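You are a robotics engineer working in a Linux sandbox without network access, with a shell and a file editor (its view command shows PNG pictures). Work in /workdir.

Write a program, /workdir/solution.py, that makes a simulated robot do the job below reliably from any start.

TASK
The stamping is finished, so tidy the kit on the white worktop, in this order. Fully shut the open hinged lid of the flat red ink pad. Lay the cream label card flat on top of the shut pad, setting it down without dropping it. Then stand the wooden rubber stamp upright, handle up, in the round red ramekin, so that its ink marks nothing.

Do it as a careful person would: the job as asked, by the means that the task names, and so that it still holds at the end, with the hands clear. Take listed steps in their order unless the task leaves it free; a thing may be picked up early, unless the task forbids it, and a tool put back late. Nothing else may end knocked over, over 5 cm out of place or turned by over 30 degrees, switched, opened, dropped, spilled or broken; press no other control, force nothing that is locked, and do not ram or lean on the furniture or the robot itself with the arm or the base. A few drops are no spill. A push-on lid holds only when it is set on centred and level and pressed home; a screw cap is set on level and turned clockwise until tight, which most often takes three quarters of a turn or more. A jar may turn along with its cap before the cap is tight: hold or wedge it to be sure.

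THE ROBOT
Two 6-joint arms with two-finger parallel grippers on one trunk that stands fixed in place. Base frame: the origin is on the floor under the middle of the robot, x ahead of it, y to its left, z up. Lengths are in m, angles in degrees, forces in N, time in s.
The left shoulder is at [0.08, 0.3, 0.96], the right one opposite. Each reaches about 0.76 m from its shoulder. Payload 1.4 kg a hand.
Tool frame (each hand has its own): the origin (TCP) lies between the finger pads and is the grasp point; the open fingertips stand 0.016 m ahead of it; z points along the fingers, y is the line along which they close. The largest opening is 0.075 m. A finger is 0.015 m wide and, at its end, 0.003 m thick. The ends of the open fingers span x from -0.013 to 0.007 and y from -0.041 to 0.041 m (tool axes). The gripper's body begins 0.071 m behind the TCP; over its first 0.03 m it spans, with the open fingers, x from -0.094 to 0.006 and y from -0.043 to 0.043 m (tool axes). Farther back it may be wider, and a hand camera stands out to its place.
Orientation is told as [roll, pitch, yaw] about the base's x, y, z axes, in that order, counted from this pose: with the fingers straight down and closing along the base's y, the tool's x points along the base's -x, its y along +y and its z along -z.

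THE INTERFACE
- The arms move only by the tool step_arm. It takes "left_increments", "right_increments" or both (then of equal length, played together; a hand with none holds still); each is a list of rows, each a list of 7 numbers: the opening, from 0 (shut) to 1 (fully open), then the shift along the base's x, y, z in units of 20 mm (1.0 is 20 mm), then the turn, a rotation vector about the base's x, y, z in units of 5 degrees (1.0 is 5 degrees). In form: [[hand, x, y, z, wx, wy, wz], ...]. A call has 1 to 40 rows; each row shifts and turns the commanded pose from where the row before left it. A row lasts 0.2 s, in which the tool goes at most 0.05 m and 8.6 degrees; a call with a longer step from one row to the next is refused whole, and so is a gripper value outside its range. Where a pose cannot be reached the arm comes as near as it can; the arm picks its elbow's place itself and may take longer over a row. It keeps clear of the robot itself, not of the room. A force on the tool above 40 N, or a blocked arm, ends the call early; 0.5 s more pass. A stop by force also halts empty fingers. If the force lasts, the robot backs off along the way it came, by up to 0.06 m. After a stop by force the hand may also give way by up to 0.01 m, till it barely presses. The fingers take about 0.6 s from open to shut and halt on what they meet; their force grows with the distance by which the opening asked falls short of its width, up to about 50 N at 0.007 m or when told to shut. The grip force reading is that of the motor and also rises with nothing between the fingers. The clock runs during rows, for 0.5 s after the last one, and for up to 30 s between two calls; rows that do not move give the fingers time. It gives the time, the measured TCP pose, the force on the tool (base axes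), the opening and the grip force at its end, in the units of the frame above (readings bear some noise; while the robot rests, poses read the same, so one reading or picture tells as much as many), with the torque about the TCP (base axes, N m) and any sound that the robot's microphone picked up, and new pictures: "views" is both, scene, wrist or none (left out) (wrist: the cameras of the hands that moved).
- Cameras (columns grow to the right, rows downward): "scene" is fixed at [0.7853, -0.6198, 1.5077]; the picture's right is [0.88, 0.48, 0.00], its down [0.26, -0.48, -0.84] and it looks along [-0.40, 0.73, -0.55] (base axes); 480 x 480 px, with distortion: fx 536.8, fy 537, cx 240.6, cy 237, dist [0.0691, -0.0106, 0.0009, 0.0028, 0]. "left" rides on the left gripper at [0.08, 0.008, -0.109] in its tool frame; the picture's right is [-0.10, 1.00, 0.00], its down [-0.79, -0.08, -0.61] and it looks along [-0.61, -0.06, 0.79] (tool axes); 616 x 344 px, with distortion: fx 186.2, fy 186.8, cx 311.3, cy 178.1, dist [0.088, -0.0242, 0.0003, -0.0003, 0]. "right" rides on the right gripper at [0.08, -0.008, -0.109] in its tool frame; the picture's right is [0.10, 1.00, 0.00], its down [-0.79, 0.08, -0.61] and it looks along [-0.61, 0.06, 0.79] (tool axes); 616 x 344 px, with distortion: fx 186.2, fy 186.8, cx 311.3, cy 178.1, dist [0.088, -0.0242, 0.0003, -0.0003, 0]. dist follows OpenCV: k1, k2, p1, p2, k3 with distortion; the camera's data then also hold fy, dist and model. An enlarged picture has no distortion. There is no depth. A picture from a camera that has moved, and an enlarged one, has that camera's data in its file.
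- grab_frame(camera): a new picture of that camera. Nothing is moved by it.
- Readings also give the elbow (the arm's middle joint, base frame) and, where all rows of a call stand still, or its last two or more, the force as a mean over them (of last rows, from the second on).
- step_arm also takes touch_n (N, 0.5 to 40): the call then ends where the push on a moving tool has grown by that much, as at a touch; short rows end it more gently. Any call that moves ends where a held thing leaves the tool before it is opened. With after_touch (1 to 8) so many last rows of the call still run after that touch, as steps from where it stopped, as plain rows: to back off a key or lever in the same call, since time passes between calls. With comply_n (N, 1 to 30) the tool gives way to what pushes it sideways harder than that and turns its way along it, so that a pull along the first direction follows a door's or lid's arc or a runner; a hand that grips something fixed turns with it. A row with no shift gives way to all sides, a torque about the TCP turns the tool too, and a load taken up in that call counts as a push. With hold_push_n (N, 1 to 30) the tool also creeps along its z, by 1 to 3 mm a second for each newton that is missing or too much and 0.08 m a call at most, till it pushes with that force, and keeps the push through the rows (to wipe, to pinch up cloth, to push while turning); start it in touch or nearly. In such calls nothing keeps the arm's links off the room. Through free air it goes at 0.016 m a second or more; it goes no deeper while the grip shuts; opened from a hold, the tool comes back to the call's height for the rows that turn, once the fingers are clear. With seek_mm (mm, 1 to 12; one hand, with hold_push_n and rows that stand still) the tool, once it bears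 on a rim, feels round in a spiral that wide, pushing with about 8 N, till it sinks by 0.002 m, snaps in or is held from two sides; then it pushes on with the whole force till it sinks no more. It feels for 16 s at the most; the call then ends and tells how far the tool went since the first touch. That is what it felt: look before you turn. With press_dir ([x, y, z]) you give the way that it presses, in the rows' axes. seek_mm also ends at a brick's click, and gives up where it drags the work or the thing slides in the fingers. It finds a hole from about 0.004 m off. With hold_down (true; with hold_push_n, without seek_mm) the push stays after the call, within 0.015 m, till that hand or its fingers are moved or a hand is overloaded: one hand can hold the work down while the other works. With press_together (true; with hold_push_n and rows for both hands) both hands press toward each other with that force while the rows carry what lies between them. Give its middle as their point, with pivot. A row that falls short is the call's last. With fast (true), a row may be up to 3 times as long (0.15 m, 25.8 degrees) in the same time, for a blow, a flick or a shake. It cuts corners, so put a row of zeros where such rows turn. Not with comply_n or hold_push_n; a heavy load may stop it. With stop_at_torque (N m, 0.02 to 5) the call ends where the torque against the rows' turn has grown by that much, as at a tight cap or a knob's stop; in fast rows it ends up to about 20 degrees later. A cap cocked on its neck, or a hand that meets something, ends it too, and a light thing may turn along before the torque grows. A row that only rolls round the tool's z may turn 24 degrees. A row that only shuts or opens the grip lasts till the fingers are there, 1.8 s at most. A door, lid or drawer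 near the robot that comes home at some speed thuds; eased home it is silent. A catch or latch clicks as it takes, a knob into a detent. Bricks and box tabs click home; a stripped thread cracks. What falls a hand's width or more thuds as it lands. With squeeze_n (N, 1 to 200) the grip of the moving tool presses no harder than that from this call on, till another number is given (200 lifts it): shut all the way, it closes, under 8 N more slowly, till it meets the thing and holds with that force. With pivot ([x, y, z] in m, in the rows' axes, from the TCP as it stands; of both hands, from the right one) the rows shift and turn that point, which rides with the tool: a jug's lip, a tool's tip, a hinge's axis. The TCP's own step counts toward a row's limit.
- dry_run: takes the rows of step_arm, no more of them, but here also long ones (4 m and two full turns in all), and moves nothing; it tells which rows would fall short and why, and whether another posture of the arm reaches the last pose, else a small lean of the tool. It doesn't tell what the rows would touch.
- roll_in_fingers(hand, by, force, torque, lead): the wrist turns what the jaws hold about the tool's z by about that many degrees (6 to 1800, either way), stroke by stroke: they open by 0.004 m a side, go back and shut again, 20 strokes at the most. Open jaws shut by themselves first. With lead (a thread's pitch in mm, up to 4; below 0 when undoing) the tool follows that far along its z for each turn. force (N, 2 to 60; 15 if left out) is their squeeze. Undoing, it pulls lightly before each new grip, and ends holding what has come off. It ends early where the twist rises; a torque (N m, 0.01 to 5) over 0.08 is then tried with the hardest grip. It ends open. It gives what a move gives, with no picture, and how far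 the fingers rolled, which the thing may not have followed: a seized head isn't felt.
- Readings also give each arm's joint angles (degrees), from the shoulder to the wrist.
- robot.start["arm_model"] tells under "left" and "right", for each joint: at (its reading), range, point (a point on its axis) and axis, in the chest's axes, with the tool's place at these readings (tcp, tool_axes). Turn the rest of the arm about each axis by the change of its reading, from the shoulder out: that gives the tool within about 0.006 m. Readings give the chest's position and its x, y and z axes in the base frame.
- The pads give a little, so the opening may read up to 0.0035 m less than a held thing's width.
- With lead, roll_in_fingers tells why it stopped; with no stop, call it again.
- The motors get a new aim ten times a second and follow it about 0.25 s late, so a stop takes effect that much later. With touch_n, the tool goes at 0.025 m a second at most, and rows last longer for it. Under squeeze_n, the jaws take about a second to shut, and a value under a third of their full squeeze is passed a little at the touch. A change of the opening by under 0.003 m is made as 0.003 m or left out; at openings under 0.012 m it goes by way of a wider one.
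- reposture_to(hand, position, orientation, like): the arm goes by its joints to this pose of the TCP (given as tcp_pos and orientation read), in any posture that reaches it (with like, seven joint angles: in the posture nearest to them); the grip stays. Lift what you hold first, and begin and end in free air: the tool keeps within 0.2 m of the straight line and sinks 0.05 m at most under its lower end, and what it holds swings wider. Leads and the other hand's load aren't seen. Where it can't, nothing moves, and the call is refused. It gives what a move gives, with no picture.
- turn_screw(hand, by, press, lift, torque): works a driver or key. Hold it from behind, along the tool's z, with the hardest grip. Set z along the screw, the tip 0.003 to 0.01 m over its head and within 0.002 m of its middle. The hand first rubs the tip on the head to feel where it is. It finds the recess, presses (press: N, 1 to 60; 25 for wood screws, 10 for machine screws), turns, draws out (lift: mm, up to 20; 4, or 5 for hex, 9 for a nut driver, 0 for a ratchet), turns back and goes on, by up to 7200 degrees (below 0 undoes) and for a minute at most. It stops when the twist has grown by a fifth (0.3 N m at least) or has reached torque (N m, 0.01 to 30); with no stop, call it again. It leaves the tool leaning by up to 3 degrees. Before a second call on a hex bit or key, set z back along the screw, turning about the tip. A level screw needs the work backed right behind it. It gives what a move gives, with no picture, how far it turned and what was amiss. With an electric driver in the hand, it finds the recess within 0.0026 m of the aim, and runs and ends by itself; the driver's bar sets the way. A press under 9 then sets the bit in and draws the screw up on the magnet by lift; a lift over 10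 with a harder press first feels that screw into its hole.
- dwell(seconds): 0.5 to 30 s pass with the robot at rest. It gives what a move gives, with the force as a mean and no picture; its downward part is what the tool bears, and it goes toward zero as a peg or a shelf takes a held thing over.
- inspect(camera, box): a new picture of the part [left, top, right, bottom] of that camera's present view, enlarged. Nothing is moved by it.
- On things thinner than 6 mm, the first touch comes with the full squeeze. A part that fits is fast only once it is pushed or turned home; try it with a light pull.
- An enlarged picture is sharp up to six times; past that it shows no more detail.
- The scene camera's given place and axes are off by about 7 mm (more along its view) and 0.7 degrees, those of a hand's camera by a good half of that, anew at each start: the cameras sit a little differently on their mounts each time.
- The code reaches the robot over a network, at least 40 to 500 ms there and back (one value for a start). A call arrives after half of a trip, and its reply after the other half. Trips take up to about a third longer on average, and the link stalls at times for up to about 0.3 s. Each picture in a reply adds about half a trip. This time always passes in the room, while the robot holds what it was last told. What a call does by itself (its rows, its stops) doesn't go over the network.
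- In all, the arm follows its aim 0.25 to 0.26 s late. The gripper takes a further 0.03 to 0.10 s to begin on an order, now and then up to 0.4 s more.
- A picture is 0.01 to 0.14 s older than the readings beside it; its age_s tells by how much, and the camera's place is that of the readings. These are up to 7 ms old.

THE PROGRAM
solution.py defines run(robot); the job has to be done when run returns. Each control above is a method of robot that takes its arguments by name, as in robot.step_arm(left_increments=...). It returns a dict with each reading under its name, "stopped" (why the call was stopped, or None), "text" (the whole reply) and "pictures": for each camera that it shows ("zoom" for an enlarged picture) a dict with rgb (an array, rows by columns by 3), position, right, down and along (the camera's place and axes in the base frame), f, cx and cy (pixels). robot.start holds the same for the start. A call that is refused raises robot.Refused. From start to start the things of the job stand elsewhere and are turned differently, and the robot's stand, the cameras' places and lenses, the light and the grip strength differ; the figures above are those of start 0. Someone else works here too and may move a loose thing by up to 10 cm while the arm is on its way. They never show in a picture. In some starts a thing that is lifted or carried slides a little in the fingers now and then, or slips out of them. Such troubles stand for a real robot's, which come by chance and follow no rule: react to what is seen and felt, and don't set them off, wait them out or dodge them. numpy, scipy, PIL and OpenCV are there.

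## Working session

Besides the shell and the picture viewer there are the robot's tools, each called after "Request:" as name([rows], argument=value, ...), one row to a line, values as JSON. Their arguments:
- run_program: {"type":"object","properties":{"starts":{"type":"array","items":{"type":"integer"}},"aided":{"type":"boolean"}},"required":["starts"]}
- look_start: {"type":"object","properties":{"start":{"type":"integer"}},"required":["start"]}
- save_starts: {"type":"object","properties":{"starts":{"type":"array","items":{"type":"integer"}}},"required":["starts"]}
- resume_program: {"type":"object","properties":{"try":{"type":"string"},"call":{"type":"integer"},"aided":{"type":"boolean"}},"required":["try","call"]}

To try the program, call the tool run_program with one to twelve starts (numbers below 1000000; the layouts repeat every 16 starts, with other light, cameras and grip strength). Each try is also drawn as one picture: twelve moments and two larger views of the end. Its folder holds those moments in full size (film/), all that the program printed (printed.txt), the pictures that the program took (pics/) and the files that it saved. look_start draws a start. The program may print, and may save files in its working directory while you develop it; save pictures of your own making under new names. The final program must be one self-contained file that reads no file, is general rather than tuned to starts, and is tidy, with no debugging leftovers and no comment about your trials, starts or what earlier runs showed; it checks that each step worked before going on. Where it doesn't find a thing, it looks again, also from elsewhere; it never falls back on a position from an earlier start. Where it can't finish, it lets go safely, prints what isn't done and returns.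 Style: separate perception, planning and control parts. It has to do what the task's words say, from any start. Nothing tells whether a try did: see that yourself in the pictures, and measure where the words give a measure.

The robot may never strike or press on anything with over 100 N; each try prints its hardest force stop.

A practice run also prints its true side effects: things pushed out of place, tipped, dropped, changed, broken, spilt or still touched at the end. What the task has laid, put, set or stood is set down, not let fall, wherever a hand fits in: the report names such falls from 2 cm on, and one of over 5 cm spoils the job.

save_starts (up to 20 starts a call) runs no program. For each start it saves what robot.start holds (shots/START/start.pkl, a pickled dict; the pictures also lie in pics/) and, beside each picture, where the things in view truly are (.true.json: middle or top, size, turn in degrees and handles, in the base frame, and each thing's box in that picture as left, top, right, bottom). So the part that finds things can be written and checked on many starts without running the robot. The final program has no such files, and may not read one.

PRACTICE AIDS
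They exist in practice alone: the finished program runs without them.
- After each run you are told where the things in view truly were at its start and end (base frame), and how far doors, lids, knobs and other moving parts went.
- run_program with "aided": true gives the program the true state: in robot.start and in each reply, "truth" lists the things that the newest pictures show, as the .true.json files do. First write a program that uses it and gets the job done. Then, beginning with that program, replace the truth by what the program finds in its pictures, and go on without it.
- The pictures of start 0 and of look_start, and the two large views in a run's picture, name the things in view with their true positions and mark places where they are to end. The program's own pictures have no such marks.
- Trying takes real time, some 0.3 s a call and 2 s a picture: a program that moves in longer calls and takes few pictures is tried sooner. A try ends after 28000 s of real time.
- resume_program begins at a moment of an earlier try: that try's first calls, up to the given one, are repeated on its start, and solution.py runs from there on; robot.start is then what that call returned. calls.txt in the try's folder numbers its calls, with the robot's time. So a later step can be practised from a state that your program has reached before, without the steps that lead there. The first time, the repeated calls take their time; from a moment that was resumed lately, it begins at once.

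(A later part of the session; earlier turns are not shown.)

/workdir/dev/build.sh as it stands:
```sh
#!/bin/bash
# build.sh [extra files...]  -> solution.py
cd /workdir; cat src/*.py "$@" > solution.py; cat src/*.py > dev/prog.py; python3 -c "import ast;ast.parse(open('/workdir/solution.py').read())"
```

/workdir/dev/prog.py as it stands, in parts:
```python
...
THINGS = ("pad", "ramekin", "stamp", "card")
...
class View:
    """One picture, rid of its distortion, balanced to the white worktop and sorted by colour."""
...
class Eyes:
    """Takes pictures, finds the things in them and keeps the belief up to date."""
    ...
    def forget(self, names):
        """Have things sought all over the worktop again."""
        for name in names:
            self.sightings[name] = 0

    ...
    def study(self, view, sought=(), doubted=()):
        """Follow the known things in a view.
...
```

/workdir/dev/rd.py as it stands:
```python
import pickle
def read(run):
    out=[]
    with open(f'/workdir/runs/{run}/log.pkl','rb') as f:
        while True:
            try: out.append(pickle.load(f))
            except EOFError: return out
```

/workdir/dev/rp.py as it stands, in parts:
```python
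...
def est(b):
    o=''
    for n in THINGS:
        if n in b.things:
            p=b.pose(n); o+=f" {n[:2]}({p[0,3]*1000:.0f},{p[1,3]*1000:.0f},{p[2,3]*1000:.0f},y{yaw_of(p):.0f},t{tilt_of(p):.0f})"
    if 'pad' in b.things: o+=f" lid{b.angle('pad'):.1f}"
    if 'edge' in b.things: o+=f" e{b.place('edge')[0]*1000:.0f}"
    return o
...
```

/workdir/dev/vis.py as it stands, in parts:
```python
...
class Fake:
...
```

```bash
cd /workdir; dev/build.sh; cd dev; export OMP_NUM_THREADS=1 OPENBLAS_NUM_THREADS=1; head -c 600 ../runs/033_start313/pics/036_scene.json; echo; cat > path313.py <<'E'
from rp import *
import json,glob,os
start=read('034_start313')[0][2]; eyes=Eyes(Fake(start)); b=eyes.belief
for f in sorted(glob.glob('/workdir/runs/033_start313/pics/*_scene.png'))[:11]:
    pic=dict(start['pictures']['scene']); pic['rgb']=cv2.imread(f)[...,::-1].copy()
    if 'pad' in b.things: eyes.forget(['pad'])
    seen=eyes.study(View('scene',pic),THINGS); print(os.path.basename(f)[:3],'pad' in seen,est(b).split(' ra')[0],est(b).split()[-1])
E
python path313.py; cd ..; python - <<'E'
import cv2,numpy as np
ims=[]
for n in '023 025 027 031 034 064 074 080 086 092 101 107'.split():
    im=cv2.imread(f'/workdir/runs/033_start313/pics/{n}_zoom.png'); h,w=im.shape[:2]; im=cv2.resize(im,(320,180)); cv2.putText(im,n,(4,18),0,.6,(255,0,0),2); ims.append(im)
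cv2.imwrite('/workdir/pics/s313.png',np.vstack([np.hstack(ims[i:i+4]) for i in range(0,12,4)]))
E
sed -n 18,108p runs/033_start313/calls.txt | awk '{printf "%s:%s:%s ",$1,$2,substr($4,1,2)}'
```

```text
{"position": [0.4792, 0.5568, 1.722], "right": [-0.97, 0.2431, 0.0], "down": [0.2052, 0.8189, -0.5359], "along": [-0.1303, -0.5198, -0.8443], "f": 587.0, "cx": 240.6, "cy": 237.0, "fy": 587.2, "dist": [0.0691, -0.0106, 0.0009, 0.0028, 0], "model": "radial", "age_s": 0.051}
000 True  pa(534,123,0,y174,t0) st(422,184,0,y-1,t0) ca(547,-27,0,y39,t0) lid91.6 lid91.6
010 True  pa(534,124,0,y174,t0) st(423,186,0,y-1,t0) ca(547,-25,-0,y39,t0) lid91.7 lid91.7
018 True  pa(534,126,-0,y174,t0) st(423,187,0,y-1,t0) ca(547,-24,-0,y39,t0) lid91.7 lid91.7
036 True  pa(600,167,-0,y160,t0) st(423,187,0,y-1,t0) ca(547,-24,0,y39,t0) lid89.8 lid89.8
049 True  pa(601,166,-0,y160,t0) st(424,187,0,y-1,t0) ca(548,-24,0,y39,t0) lid2.3 lid2.3
060 True  pa(601,166,-0,y160,t0) st(423,187,0,y-1,t0) ca(547,-23,-0,y39,t0) lid1.2 lid1.2
076 False  pa(601,166,-0,y160,t0) st(423,187,0,y-1,t0) ca(547,-23,-0,y39,t0) lid1.2 lid1.2
089 True  pa(589,132,0,y161,t0) st(423,187,0,y-1,t0) ca(547,-23,-0,y39,t0) lid0.7 lid0.7
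104 True  pa(586,134,0,y161,t0) st(423,187,0,y-1,t0) ca(546,-22,-0,y39,t0) lid1.4 lid1.4
122 True  pa(578,136,0,y160,t0) st(423,187,0,y-1,t0) ca(547,-22,-0,y39,t0) lid1.5 lid1.5
144 True  pa(577,135,0,y161,t0) st(422,187,0,y-1,t0) ca(425,-27,-0,y37,t0) lid1.6 lid1.6
18:26.2:st 19:31.3:st 20:31.3:in 21:33.6:st 22:33.7:in 23:35.6:st 24:35.7:in 25:39.3:st 26:40.5:st 27:40.6:in 28:42.4:in 29:44.2:st 30:44.3:in 31:44.7:gr 32:45.1:in 33:49.7:st 34:49.8:in 35:51.7:st 36:51.8:in 37:53.3:st 38:53.4:in 39:57.3:st 40:58.5:st 41:58.5:in 42:59.0:gr 43:59.4:in 44:61.2:st 45:61.4:in 46:63.3:st 47:63.4:in 48:65.1:st 49:66.5:st 50:68.7:st 51:68.8:in 52:69.2:gr 53:69.6:in 54:75.5:st 55:75.7:in 56:77.7:st 57:78.8:st 58:79.8:st 59:80.8:st 60:81.8:st 61:86.0:st 62:89.0:st 63:89.1:in 64:89.6:in 65:90.1:gr 66:90.7:in 67:96.8:st 68:96.9:in 69:99.4:st 70:100.5:st 71:104.1:st 72:107.0:st 73:107.0:in 74:107.7:in 75:108.4:in 76:109.6:gr 77:110.0:in 78:111.6:st 79:111.7:in 80:114.1:st 81:115.1:st 82:116.1:st 83:117.2:st 84:120.8:st 85:123.6:st 86:123.7:in 87:124.3:in 88:125.0:in 89:125.6:gr 90:126.0:in 91:129.4:st 92:129.5:in 93:131.7:st 94:132.7:st 95:133.7:st 96:134.7:st 97:135.7:st 98:136.7:st 99:139.9:st 100:142.6:st 101:142.7:in 102:143.0:in 103:145.0:st 104:145.1:in 105:145.4:gr 106:145.8:in 107:150.5:st 108:151.7:st 
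```

View /workdir/pics/s313.png

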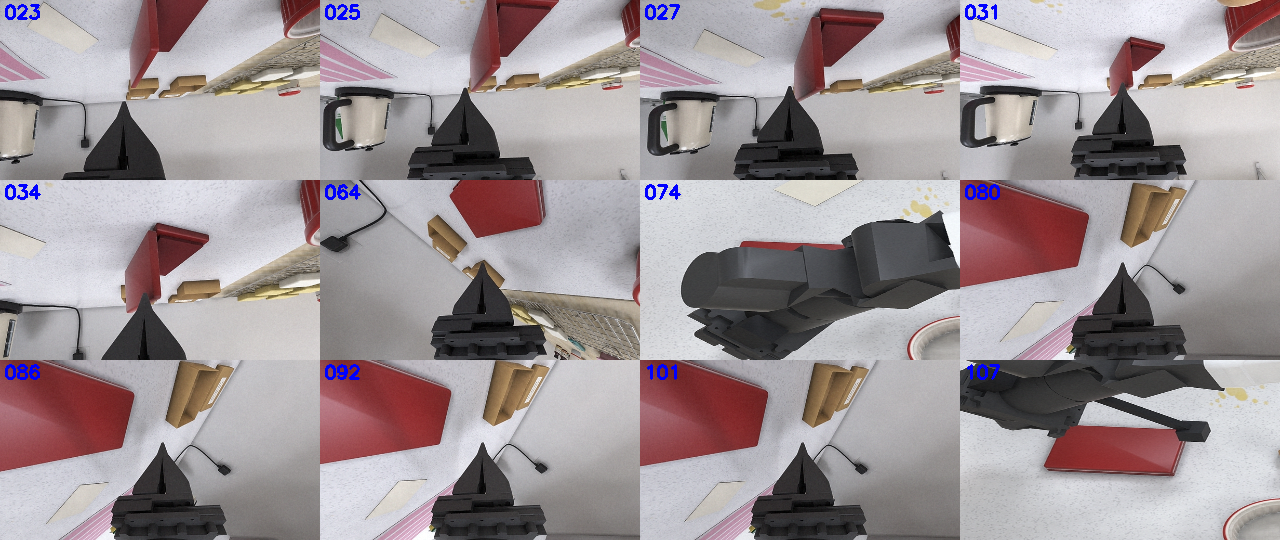

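```bash
cd /workdir && cmp solution.py runs/032_start300/solution.py && echo same && wc -l solution.py && ls runs | tail -30 && ls pics | tail -20 && grep -n "open(\|import \|truth\|start0\|pickle" solution.py
```

```text
same
2165 solution.py
031_start274
031_start275
031_start276
031_start277
031_start278
031_start279
031_start280
031_start281
031_start282
031_start283
032_start300
032_start301
032_start302
032_start303
032_start304
032_start305
032_start306
032_start307
032_start308
032_start309
032_start310
032_start311
033_start312
033_start313
033_start314
033_start315
034_start313
x014_start107
x018_start204
x019_start214
r6_21.png
r6_22.png
r6_23.png
r6_24.png
r6_25.png
r6_26.png
r6_27.png
r6_28.png
r6_29.png
r6_30.png
r6_31.png
r6_32.png
s.png
s204.png
s313.png
s9.png
sheet0.png
sheet1.png
sheet2.png
sheet3.png
12:from collections import Counter
13:from contextlib import contextmanager, suppress
14:from dataclasses import dataclass
15:from functools import lru_cache, partial
16:from itertools import product
18:import cv2
19:import numpy as np
20:from scipy.linalg import block_diag
21:from scipy.spatial.transform import Rotation
```

View /workdir/pics/s313.png

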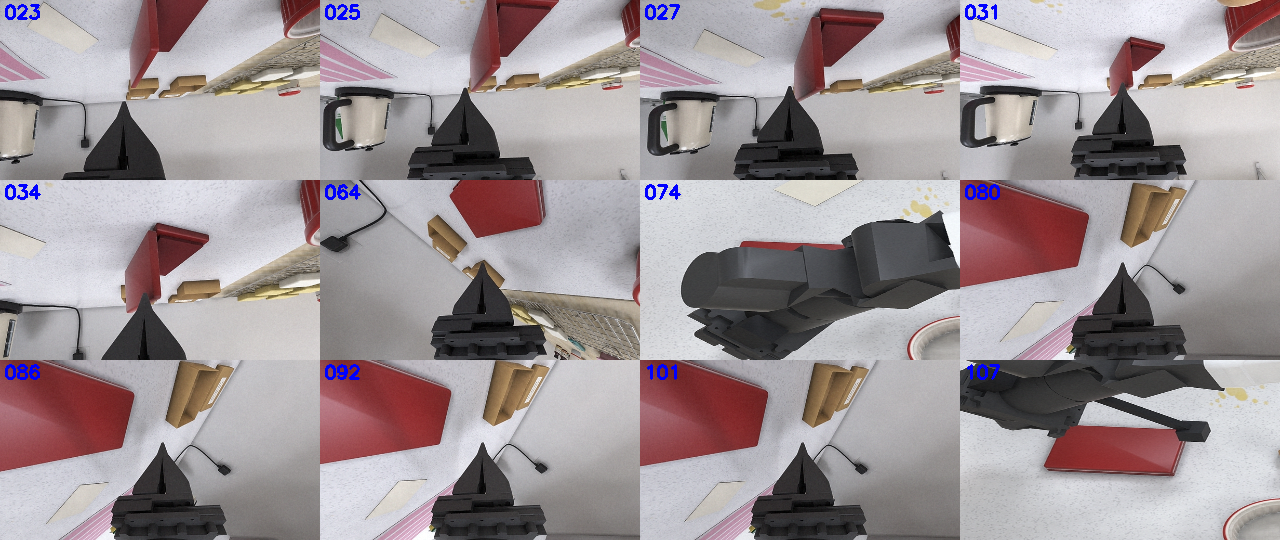

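```bash
cd /workdir && ls -la runs/034_start313 runs/033_start313 | head -60; cmp runs/034_start313/solution.py solution.py; echo ---; tail -30 runs/034_start313/printed.txt; echo ---; cat runs/033_start313/printed.txt
```

```text
runs/033_start313:
total 1276
drwxr-xr-x   4 agent agent    4096 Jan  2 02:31 .
drwxr-xr-x 153 agent agent    4096 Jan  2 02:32 ..
-rw-r--r--   1 agent agent    4178 Jan  1  1970 calls.txt
drwxr-xr-x   2 agent agent    4096 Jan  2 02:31 film
-rw-r--r--   1 agent agent 1174395 Jan  1  1970 film.png
drwxr-xr-x   2 agent agent    4096 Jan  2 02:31 pics
-rw-r--r--   1 agent agent     137 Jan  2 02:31 printed.txt
-rw-r--r--   1 agent agent  101808 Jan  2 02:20 solution.py

runs/034_start313:
total 47812
drwxr-xr-x   4 agent agent     4096 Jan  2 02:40 .
drwxr-xr-x 153 agent agent     4096 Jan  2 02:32 ..
-rw-r--r--   1 agent agent     2785 Jan  1  1970 calls.txt
drwxr-xr-x   2 agent agent     4096 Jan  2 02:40 film
-rw-r--r--   1 agent agent  1177119 Jan  1  1970 film.png
-rw-r--r--   1 agent agent 43168417 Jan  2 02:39 log.pkl
-rw-r--r--   1 agent agent    19804 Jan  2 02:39 log.txt
drwxr-xr-x   2 agent agent     4096 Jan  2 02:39 pics
-rw-r--r--   1 agent agent      176 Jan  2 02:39 printed.txt
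-rw-r--r--   1 agent agent   105723 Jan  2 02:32 solution.py
-rw-r--r--   1 agent agent    82606 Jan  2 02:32 v009.jpg
-rw-r--r--   1 agent agent    79388 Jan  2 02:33 v010.jpg
-rw-r--r--   1 agent agent    69695 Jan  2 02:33 v011.jpg
-rw-r--r--   1 agent agent    76500 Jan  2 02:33 v013.jpg
-rw-r--r--   1 agent agent    69832 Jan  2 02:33 v015.jpg
-rw-r--r--   1 agent agent    84961 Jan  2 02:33 v016.jpg
-rw-r--r--   1 agent agent    86809 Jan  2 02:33 v017.jpg
-rw-r--r--   1 agent agent    80084 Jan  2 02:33 v020.jpg
-rw-r--r--   1 agent agent    78603 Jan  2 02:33 v022.jpg
-rw-r--r--   1 agent agent    80572 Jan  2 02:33 v024.jpg
-rw-r--r--   1 agent agent    80688 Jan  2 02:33 v027.jpg
-rw-r--r--   1 agent agent    83798 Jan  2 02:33 v028.jpg
-rw-r--r--   1 agent agent    87501 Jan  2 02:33 v029.jpg
-rw-r--r--   1 agent agent    81442 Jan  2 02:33 v031.jpg
-rw-r--r--   1 agent agent    78380 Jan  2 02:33 v035.jpg
-rw-r--r--   1 agent agent    83444 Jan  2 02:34 v039.jpg
-rw-r--r--   1 agent agent    84577 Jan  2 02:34 v040.jpg
-rw-r--r--   1 agent agent    86740 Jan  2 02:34 v041.jpg
-rw-r--r--   1 agent agent    73276 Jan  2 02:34 v046.jpg
-rw-r--r--   1 agent agent    67147 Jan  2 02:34 v052.jpg
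-rw-r--r--   1 agent agent    72897 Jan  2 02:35 v058.jpg
-rw-r--r--   1 agent agent    83213 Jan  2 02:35 v059.jpg
-rw-r--r--   1 agent agent    89846 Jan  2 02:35 v060.jpg
-rw-r--r--   1 agent agent    73417 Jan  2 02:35 v065.jpg
-rw-r--r--   1 agent agent    73904 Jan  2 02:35 v068.jpg
-rw-r--r--   1 agent agent    76315 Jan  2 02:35 v073.jpg
-rw-r--r--   1 agent agent    83870 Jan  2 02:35 v074.jpg
-rw-r--r--   1 agent agent    83271 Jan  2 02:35 v075.jpg
-rw-r--r--   1 agent agent    76946 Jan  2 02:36 v078.jpg
-rw-r--r--   1 agent agent    74167 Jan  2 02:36 v088.jpg
-rw-r--r--   1 agent agent    71740 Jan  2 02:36 v089.jpg
-rw-r--r--   1 agent agent    81404 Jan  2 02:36 v090.jpg
-rw-r--r--   1 agent agent    73867 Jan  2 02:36 v092.jpg
-rw-r--r--   1 agent agent    80067 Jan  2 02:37 v096.jpg
-rw-r--r--   1 agent agent    84093 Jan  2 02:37 v097.jpg
-rw-r--r--   1 agent agent    83945 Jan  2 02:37 v098.jpg
-rw-r--r--   1 agent agent    83605 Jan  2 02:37 v099.jpg
---
Done: the pad is shut, the card lies on it and the stamp stands in the ramekin.
tip15 press27 drag39 drag58 pinch73 put85 grasp97 put109 review135 calls 142 sim 197s real 411s
---
Not done: push the pad back to its place (it stays off).
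Done: the pad is shut, the card lies on it and the stamp stands in the ramekin.
```

```bash
cd /workdir && wc -l src/* && cat src/50_job.py
```

```text
    22 src/00_head.py
   157 src/10_geometry.py
   143 src/20_shapes.py
   242 src/22_view.py
   229 src/24_belief.py
   186 src/26_eyes.py
   522 src/30_planning.py
   168 src/40_control.py
   496 src/50_job.py
  2165 total
# ======================================================================================
# The job
# ======================================================================================

ATTEMPTS = 4
PRESS_FORCES = (3, 6, 9, 12, 16, 20, 25, 30)
DRAG_FORCE = 5
PAD_LEEWAY = 0.04  # how far the pad may be left from where the hand found it
STAMP_SQUEEZE = 30
LEAST_WIDTH = {"card": 0.0002, "stamp": 0.012}


class Job:
    def __init__(self, robot):
        self.eyes = Eyes(robot)
        self.belief = self.eyes.belief
        self.arms = {side: Arm(robot, self.belief, side) for side in SIDES}
        self.arm = self.arms["left"]
        self.taken_from, self.drag_force, self.pad_shove = None, DRAG_FORCE, np.zeros(3)
        self.alarms, self.unseen = Counter(), set()

    @property
    def idle_side(self):
        return SIDES[self.arm.side == "left"]

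    @property
    def load(self):
        return next((name for name in BULK if self.belief.holder(name)), None)

    def use(self, side):
        """Hand the work to one arm; the other withdraws to where it watches."""
        if side != self.arm.side:
            self.withdraw()
            self.arm = self.arms[side]
        return self.arm

    def withdraw(self):
        self.arm.travel(WATCH_POSES[self.arm.side], FULL_OPENING)

    def stand_back(self):
        """Put down what is held and withdraw."""
        with suppress(Interrupted):
            if self.load:
                self.let_go()
            self.withdraw()

    def persist(self, step, done, tries, complaint):
        """Repeat a step till it has had its effect; get clear after a stop and look anew at a dead end."""
        dead_ends = 0
        for _ in range(tries):
            if done():
                return
            try:
                step()
            except Interrupted as reason:
                print(f"A move was stopped: {reason}")
                self.get_clear()
            except Failed as reason:
                dead_ends += 1
                if dead_ends > 2:
                    raise
                print(f"Looking anew: {reason}")
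                self.stand_back()
                self.survey()
        if not done():
            raise Failed(complaint)

    def get_clear(self):
        with suppress(Interrupted):
            self.arm.lift_off(0.02)
        if self.load:
            self.still_holds()

    # ---- looking

    def look_from(self, side, pose):
        """Take an open hand to a pose to look from, or as near to it as the arm gets."""
        with suppress(Interrupted):
            self.use(side).travel(pose, FULL_OPENING)
            self.eyes.measure_fingers(side)

    def survey(self):
        """Raise the hands and look until everything has been found."""
        for side, arm in self.arms.items():
            with suppress(Interrupted):
                if arm.tip[2] < 0.08:
                    arm.glide(shifted(arm.pose, (-0.025, 0, 0.09 - arm.tip[2])), step=0.03)
                arm.travel(WATCH_POSES[side], FULL_OPENING)
            self.eyes.measure_fingers(side)
        everything, seen = (*THINGS, "edge"), set()
        for camera in ("scene", *SIDES):
            seen |= self.eyes.look(camera, everything)
        for count, (side, pose) in enumerate(LOOKOUTS, 1):
            self.look_from(side, pose)
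            seen |= self.eyes.look(side, everything)
            self.eyes.forget(self.eyes.moved)
            self.eyes.moved.clear()
            missing = {name for name in everything if not self.eyes.sure_of(name)}
            if count >= 2 and not missing:
                return
        if missing - seen:
            raise Failed("could not find: " + ", ".join(sorted(missing - seen)))

    def overview(self):
        """Refresh where everything stands, with the cameras that are not at work."""
        middle = np.mean([self.belief.place(name) for name in THINGS], axis=0)
        self.eyes.look("scene", doubted=THINGS)
        self.eyes.zoom(self.idle_side, middle, doubted=THINGS, half_width=0.2)

    def glance(self, *names, witnesses=1):
        """Look with the working hand, then with the other cameras till enough have seen each thing.

        Returns the things that none saw. A thing seen in its place is not sought by the next camera;
        one seen elsewhere takes a witness more.
        """
        place, seen = np.mean([self.belief.place(name) for name in names], axis=0), Counter()
        self.eyes.moved.clear()
        for camera in (self.arm.side, "scene", self.idle_side):
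            seen.update(self.eyes.zoom(camera, place, [n for n in names if not seen[n] or n in self.eyes.moved]))
            if all(seen[name] >= max(1, witnesses + (name in self.eyes.moved)) for name in names):
                break
        return [name for name in names if not seen[name]]

    def find(self, *names, witnesses=1):
        """Look at things until they are seen at rest, if need be from elsewhere and all over the worktop."""
        misses = 0
        for _ in range(len(LOOKOUTS) + ATTEMPTS):
            missing = self.glance(*names, witnesses=witnesses)
            if not missing:
                if not self.eyes.moved & set(names):
                    return
                self.arm.wait(1)
                witnesses = 0
                continue
            if misses == len(LOOKOUTS):
                break
            if misses:
                self.eyes.forget(missing)
            if self.load:
                self.arm.glide(shifted(self.arm.pose, UP * 0.02 - level(self.arm.pose[:3, :3]) * 0.01))
            else:
                self.look_from(*LOOKOUTS[misses])
            self.eyes.look(self.arm.side, missing)
            misses += 1
        raise Failed("lost sight of the " + " and the ".join(names))

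    def still_there(self, name, leeway=0.008):
        """A last look before touching a thing. One that no camera sees from here is doubted only once."""
        before, alarms = self.belief.pose(name), self.alarms[name]
        if self.glance(name):
            self.unseen ^= {name}
            return name not in self.unseen
        gone = self.belief.has_left(name, before, leeway + 0.002 * alarms, 8 + alarms)
        self.alarms[name] += gone
        self.unseen.discard(name)
        return not gone

    def approach(self, names, plan, hover, opening):
        """Plan, take the hand to the plan's hover pose and look; gives no posture if things were elsewhere."""
        self.overview()
        posture = plan()
        goal = hover(posture.axes)
        self.use(posture.side).travel(goal, opening)
        before = [self.belief.pose(name) for name in names]
        self.find(*names)
        if any(self.belief.has_left(name, pose, 0.015, 10) for name, pose in zip(names, before)):
            return None
        if self.arm.side != posture.side or gap_between(self.arm.pose, goal)[0] > 0.025:
            self.use(posture.side).travel(goal, opening)
        return posture.axes

    # ---- pushing and carrying

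    def push(self, name, start, end):
        """Lower the shut fingertips beside a thing, push it with them and lift them off."""
        self.arm.settle(start, step=0.01)
        self.arm.brush(end, step=0.003)
        self.arm.glide(start, shifted(start, UP * HOVER), step=0.01)
        self.belief.expect(name, shifted(self.belief.pose(name), 0.6 * (end - start)[:3, 3]))

    def take(self, name, grip=None):
        """Note that the fingers have shut on a thing, as it stood or in the given grip; tells whether they did."""
        self.taken_from = self.belief.place(name) * (1, 1, 0)
        if grip is None:
            self.belief.hand_over(name, self.arm.side)
        else:
            self.belief.expect(name, self.arm.pose @ grip, holder=self.arm.side)
        return self.still_holds()

    def still_holds(self):
        """Tell by the fingers' width whether the load is there; if it is not, find where it lies."""
        name, arm = self.load, self.arm
        if arm.width > LEAST_WIDTH[name]:
            return True
        pose = self.belief.pose(name)
        print(f"The {name} is not in the fingers.")
        self.belief.expect(name, standing((*pose[:2, 3], 0), yaw_of(pose)))
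        arm.grip(0.045, squeeze_n=200)
        arm.glide(shifted(arm.pose, -arm.pose[:3, 2] * 0.045), shifted(arm.pose, UP * 0.04 - arm.pose[:3, 2] * 0.06))
        self.find(name)
        return False

    def bring(self, target, start):
        """Carry the load to above its target and look; gives the pose to put it down with, unless things changed."""
        belief, name = self.belief, self.load
        _, goal, way = best_put(Space(belief, self.arm.side), name, belief.grip(name), start)
        if way is None:
            raise Failed(f"the hand has not the reach and the room to bring the {name} to the {target}")
        self.arm.glide(way[0], step=0.008)
        self.arm.glide(way[1])
        if not self.still_holds():
            return None
        before = belief.pose(target)
        self.find(target)
        return None if belief.has_left(target, before, 0.015, 10) else goal

    def touch_down(self, height):
        """Lower the load till its lowest point has come down to a height."""
        for _ in range(3):
            gap = apply(self.belief.pose(self.load), BULK[self.load])[:, 2].min() - height
            if gap < 0.0005:
                return
            self.arm.brush(shifted(self.arm.aimed, -UP * (gap + 0.0015)), step=0.003)

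    def set_card_down(self, place, sunk, opening):
        """Touch the card's far end down and lower its near end on the opening finger."""
        card = self.belief.pose("card")
        self.touch_down(place[2])
        self.belief.expect("card", standing(place, yaw_of(frame(righting(card)) @ card)))
        self.arm.grip(opening, rows=10, toward=sunk)

    def set_stamp_down(self, height):
        """Touch the stamp down, open the fingers and draw them back."""
        self.touch_down(height)
        stamp = self.belief.pose("stamp")
        self.belief.expect("stamp", standing((*stamp[:2, 3], height), yaw_of(stamp)))
        self.arm.grip(0.055, rows=4, squeeze_n=200)
        self.arm.glide(stamp_released(self.arm.pose), step=0.01)

    def let_go(self):
        """Put the load back down where it was taken from."""
        belief, arm, name = self.belief, self.arm, self.load
        axes, grip, place = arm.pose[:3, :3], belief.grip(name), self.taken_from + AHEAD * 0.03 * (name == "card")
        down, *release = card_lay(axes, grip, place) if name == "card" else [stamp_set(axes, grip, place)]
        arm.glide(*Space(belief, arm.side).way_with(name, grip, arm.pose, down)[1] or [arm.pose])
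        arm.settle(shifted(down, UP * 0.007), step=0.006)
        if name == "stamp":
            return self.set_stamp_down(0)
        self.set_card_down(place, *release)
        away = shifted(arm.aimed, -level(axes) * 0.04)
        arm.glide(away, shifted(away, UP * HOVER), step=0.008)

    # ---- step 1: the lid

    def pad_is_shut(self):
        return self.belief.things["pad"].angle == 0

    @contextmanager
    def pushing_pad(self):
        """Add up how far the pad goes while the hand is on it."""
        before = self.belief.place("pad")
        yield
        self.pad_shove += (self.belief.place("pad") - before) * (1, 1, 0)

    def shut_pad(self):
        self.persist(lambda: self.tip_lid() if self.belief.angle("pad") > 20 else self.press_lid(),
                     self.pad_is_shut, 3 * ATTEMPTS, "the lid does not stay shut")
        try:
            self.persist(self.return_pad, lambda: np.linalg.norm(self.pad_shove) < PAD_LEEWAY, ATTEMPTS, "it stays off")
        except Failed as reason:
            print(f"Not done: push the pad back to its place ({reason}).")

    def tip_lid(self):
        """Push the lid from behind until it falls."""
        belief = self.belief
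        axes = self.approach(["pad"], lambda: plan_lid_sweep(belief), lambda axes: lid_sweep(belief, axes)[0], 0)
        if axes is None:
            return
        _, over, ready, *arc = lid_sweep(belief, axes)
        for pose in (over, ready):
            self.arm.glide(pose)
            if not self.still_there("pad"):
                self.arm.glide(shifted(pose, UP * 0.035), step=0.035)
                return self.find("pad")
        with self.pushing_pad():
            self.arm.brush(*arc, step=0.008)
            belief.expect("pad", belief.pose("pad"), 4)
            self.arm.glide(shifted(arc[-1], UP * 0.035), step=0.035)
            self.find("pad")

    def press_lid(self):
        """Press the lid harder and harder until its catch clicks, and see that it is then down."""
        belief = self.belief
        axes = self.approach(["pad"], lambda: plan_lid_press(belief),
                             lambda axes: touching(lid_catch(belief) + UP * HOVER, axes), 0)
        if axes is None or belief.angle("pad") > 20:
            return
        arm, forces = self.arm, list(PRESS_FORCES)
        pose = touching(lid_catch(belief) - UP * 0.001, axes)
        arm.settle(shifted(pose, UP * 0.006), tolerance=0.0025)
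        if not self.still_there("pad", 0.011):
            arm.lift_off(HOVER)
            return self.find("pad")
        with self.pushing_pad():
            with suppress(Interrupted):
                while forces and not arm.clicked and arm.pose[2, 3] > pose[2, 3] - 0.013:
                    arm.press(pose, forces.pop(0))
            arm.lift_off(HOVER)
            belief.expect("pad", belief.pose("pad"), 1)
            self.find("pad")
        if arm.clicked and belief.angle("pad") < 5 or not forces and belief.angle("pad") < 1.8:
            belief.expect("pad", belief.pose("pad"), 0)
        arm.clicked = False

    def return_pad(self):
        """Push the shut pad back toward its place after it has shifted under the hand."""
        stroke = partial(pad_return, self.belief, self.pad_shove)
        axes = self.approach(["pad"], lambda: plan_push(self.belief, "pad", stroke),
                             lambda axes: shifted(stroke(axes)[0], UP * HOVER), 0)
        if axes is not None:
            with self.pushing_pad():
                self.push("pad", *stroke(axes))
                self.find("pad")

    # ---- step 2: the card

    def card_is_laid(self, leeway=CARD_LEEWAY):
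        offset = card_off_centre(self.belief)
        return offset is not None and (abs(offset) < leeway).all()

    def lay_card(self):
        nudges = []

        def step():
            if self.load:
                self.put_card(self.arm.pose)
            elif card_off_centre(self.belief) is not None:
                nudges.append(self.nudge_card())
            elif card_can_be_pinched(self.belief):
                self.pinch_card()
            else:
                self.drag_card()

        self.persist(step, lambda: self.card_is_laid(CARD_LEEWAY + 0.003 * len(nudges)),
                     6 * ATTEMPTS, "the card does not come to lie on the pad")

    def drag_card(self):
        """Slide the card under the shut fingertips toward the worktop's edge."""
        belief = self.belief
        axes = self.approach(["card"], lambda: plan_card_drag(belief),
                             lambda axes: touching(card_touch(belief) + UP * HOVER, axes), 0)
        if axes is None:
            return
        arm, start, route, gone = self.arm, belief.place("card"), card_drag(belief), np.zeros(3)
        arm.settle(touching(card_touch(belief) + UP * 0.005, axes), tolerance=0.0025)
        arm.press(touching(card_touch(belief), axes), self.drag_force)
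        for shift in route if self.still_there("card") else []:
            gone += arm.slide(shift - gone, self.drag_force)
        arm.lift_off(HOVER)
        belief.expect("card", shifted(belief.pose("card"), 0.9 * gone))
        self.find("card")
        followed, way = np.linalg.norm(belief.place("card") - start), np.linalg.norm(gone)
        if followed < 0.15 * way - 0.003 and self.drag_force == 2 * DRAG_FORCE:
            raise Failed("the card does not slide")
        if followed < 0.6 * way - 0.003:
            self.drag_force = min(self.drag_force + 2, 2 * DRAG_FORCE)

    def pinch_card(self):
        """Take the card by its overhang."""
        belief = self.belief
        axes = self.approach(
            ["card"], lambda: plan_card_pinch(belief),
            lambda axes: shifted(card_pinch(belief, axes)[0], UP * 0.07 - level(axes) * STAND_OFF), PINCH_OPENING)
        if axes is None or not card_can_be_pinched(belief):
            return
        pinch, grip, _ = card_pinch(belief, axes)
        drawn_in = card_drawn_in(belief, pinch)
        self.arm.settle(shifted(pinch, -level(axes) * STAND_OFF), tolerance=0.005)
        self.arm.settle(shifted(pinch, -level(axes) * 0.008), step=0.008, tolerance=0.0025)
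        self.arm.settle(pinch, step=0.004)
        self.arm.grip(0, rows=8)
        if self.take("card", grip):
            self.put_card(drawn_in)

    def put_card(self, start):
        """Carry the card to the lid, set it down there and draw the lower finger from under it."""
        belief, arm = self.belief, self.arm
        goal = self.bring("pad", start)
        if goal is None:
            return
        belief.unsettle("card")
        for camera in ("scene", self.idle_side):
            self.eyes.zoom(camera, belief.place("card"), ["card"], half_width=0.1)
        lay, sunk, opening = card_lay(goal[:3, :3], belief.grip("card"), lid_top(belief))
        arm.settle(shifted(lay, UP * 0.007), step=0.008, tolerance=0.002)
        if not (self.still_holds() and self.still_there("pad")):
            return
        self.set_card_down(lid_top(belief), sunk, opening)
        arm.brush(*card_release(belief, sunk, opening), step=0.005)
        self.find("card", "pad", witnesses=2)

    def nudge_card(self):
        """Push a card that juts out over the lid's rim back onto it."""
        stroke = partial(card_nudge, self.belief)
        axes = self.approach(["card", "pad"], lambda: plan_push(self.belief, "card", stroke),
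                             lambda axes: shifted(stroke(axes)[0], UP * HOVER), 0)
        if axes is not None and card_off_centre(self.belief) is not None and not self.card_is_laid():
            self.push("card", *stroke(axes))
            self.find("card", "pad", witnesses=2)

    # ---- step 3: the stamp

    def stamp_is_home(self):
        stamp = self.belief.pose("stamp")
        offset = stamp[:3, 3] - ramekin_floor(self.belief)
        return not self.load and np.linalg.norm(offset) < 0.016 and tilt_of(stamp) < 10

    def stand_stamp(self):
        self.persist(lambda: self.put_stamp() if self.load else self.grasp_stamp(),
                     self.stamp_is_home, 4 * ATTEMPTS, "the stamp does not come to stand in the ramekin")

    def grasp_stamp(self):
        """Take the stamp by its knob."""
        belief = self.belief

        def short_of(axes, distance):
            return shifted(stamp_grasp(belief, axes), -axes[:, 2] * distance)

        axes = self.approach(["stamp"], lambda: plan_stamp_grasp(belief),
                             lambda axes: short_of(axes, 0.065), FULL_OPENING)
        if axes is None:
            return
        self.arm.settle(short_of(axes, 0.012), step=0.01, tolerance=0.003)
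        if not self.still_there("stamp"):
            self.arm.glide(short_of(axes, 0.065))
            return
        self.arm.settle(short_of(axes, 0), step=0.006)
        self.arm.grip(0.04)
        self.arm.grip(0, rows=4, squeeze_n=STAMP_SQUEEZE)
        self.take("stamp")

    def put_stamp(self):
        """Centre the stamp by sight just above the ramekin's rim, lower it straight by stages and let go."""
        belief, arm = self.belief, self.arm
        goal = self.bring("ramekin", arm.pose)
        if goal is None:
            return

        def above(height):
            return frame(goal[:3, :3], ramekin_floor(belief) + UP * height - goal[:3, :3] @ belief.grip("stamp")[:3, 3])

        def in_line(leeway, witnesses=1):
            if not self.still_holds():
                return False
            self.glance("stamp", "ramekin", witnesses=witnesses)
            offset = belief.place("stamp") - belief.place("ramekin")
            return np.linalg.norm(offset[:2]) < leeway and tilt_of(belief.pose("stamp")) < 7

        arm.settle(above(0.056), step=0.008, tolerance=0.003)
        if not in_line(0.012, witnesses=3):
            return
        for height, leeway in ((0.046, 0.004), (0.028, 0.007), (0.008, 0.009)):
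            arm.settle(above(height), step=0.006, tolerance=0.002)
            if not in_line(leeway):
                return
        self.set_stamp_down(RAMEKIN_FLOOR)
        self.find("stamp", "ramekin", witnesses=3)

    # ---- the end

    def review(self):
        """Withdraw and look at the result; redo what has not held."""
        for _ in range(ATTEMPTS):
            self.withdraw()
            self.overview()
            self.find("pad", "card")
            self.find("stamp", "ramekin")
            if self.card_is_laid(CARD_LEEWAY + 0.006) and self.stamp_is_home():
                return self.withdraw()
            self.lay_card()
            self.stand_stamp()
        raise Failed("the things do not stay where they were put")


def run(robot):
    job = Job(robot)
    steps = [("find the things", job.survey), ("shut the ink pad", job.shut_pad),
             ("lay the card on the pad", job.lay_card), ("stand the stamp in the ramekin", job.stand_stamp),
             ("see that it all holds", job.review)]
    for done, (_, step) in enumerate(steps):
        try:
            step()
        except Exception as reason:
            print(f"Not done: {'; '.join(words for words, _ in steps[done:])} ({reason}).")
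            return job.stand_back()
    print("Done: the pad is shut, the card lies on it and the stamp stands in the ramekin.")
```

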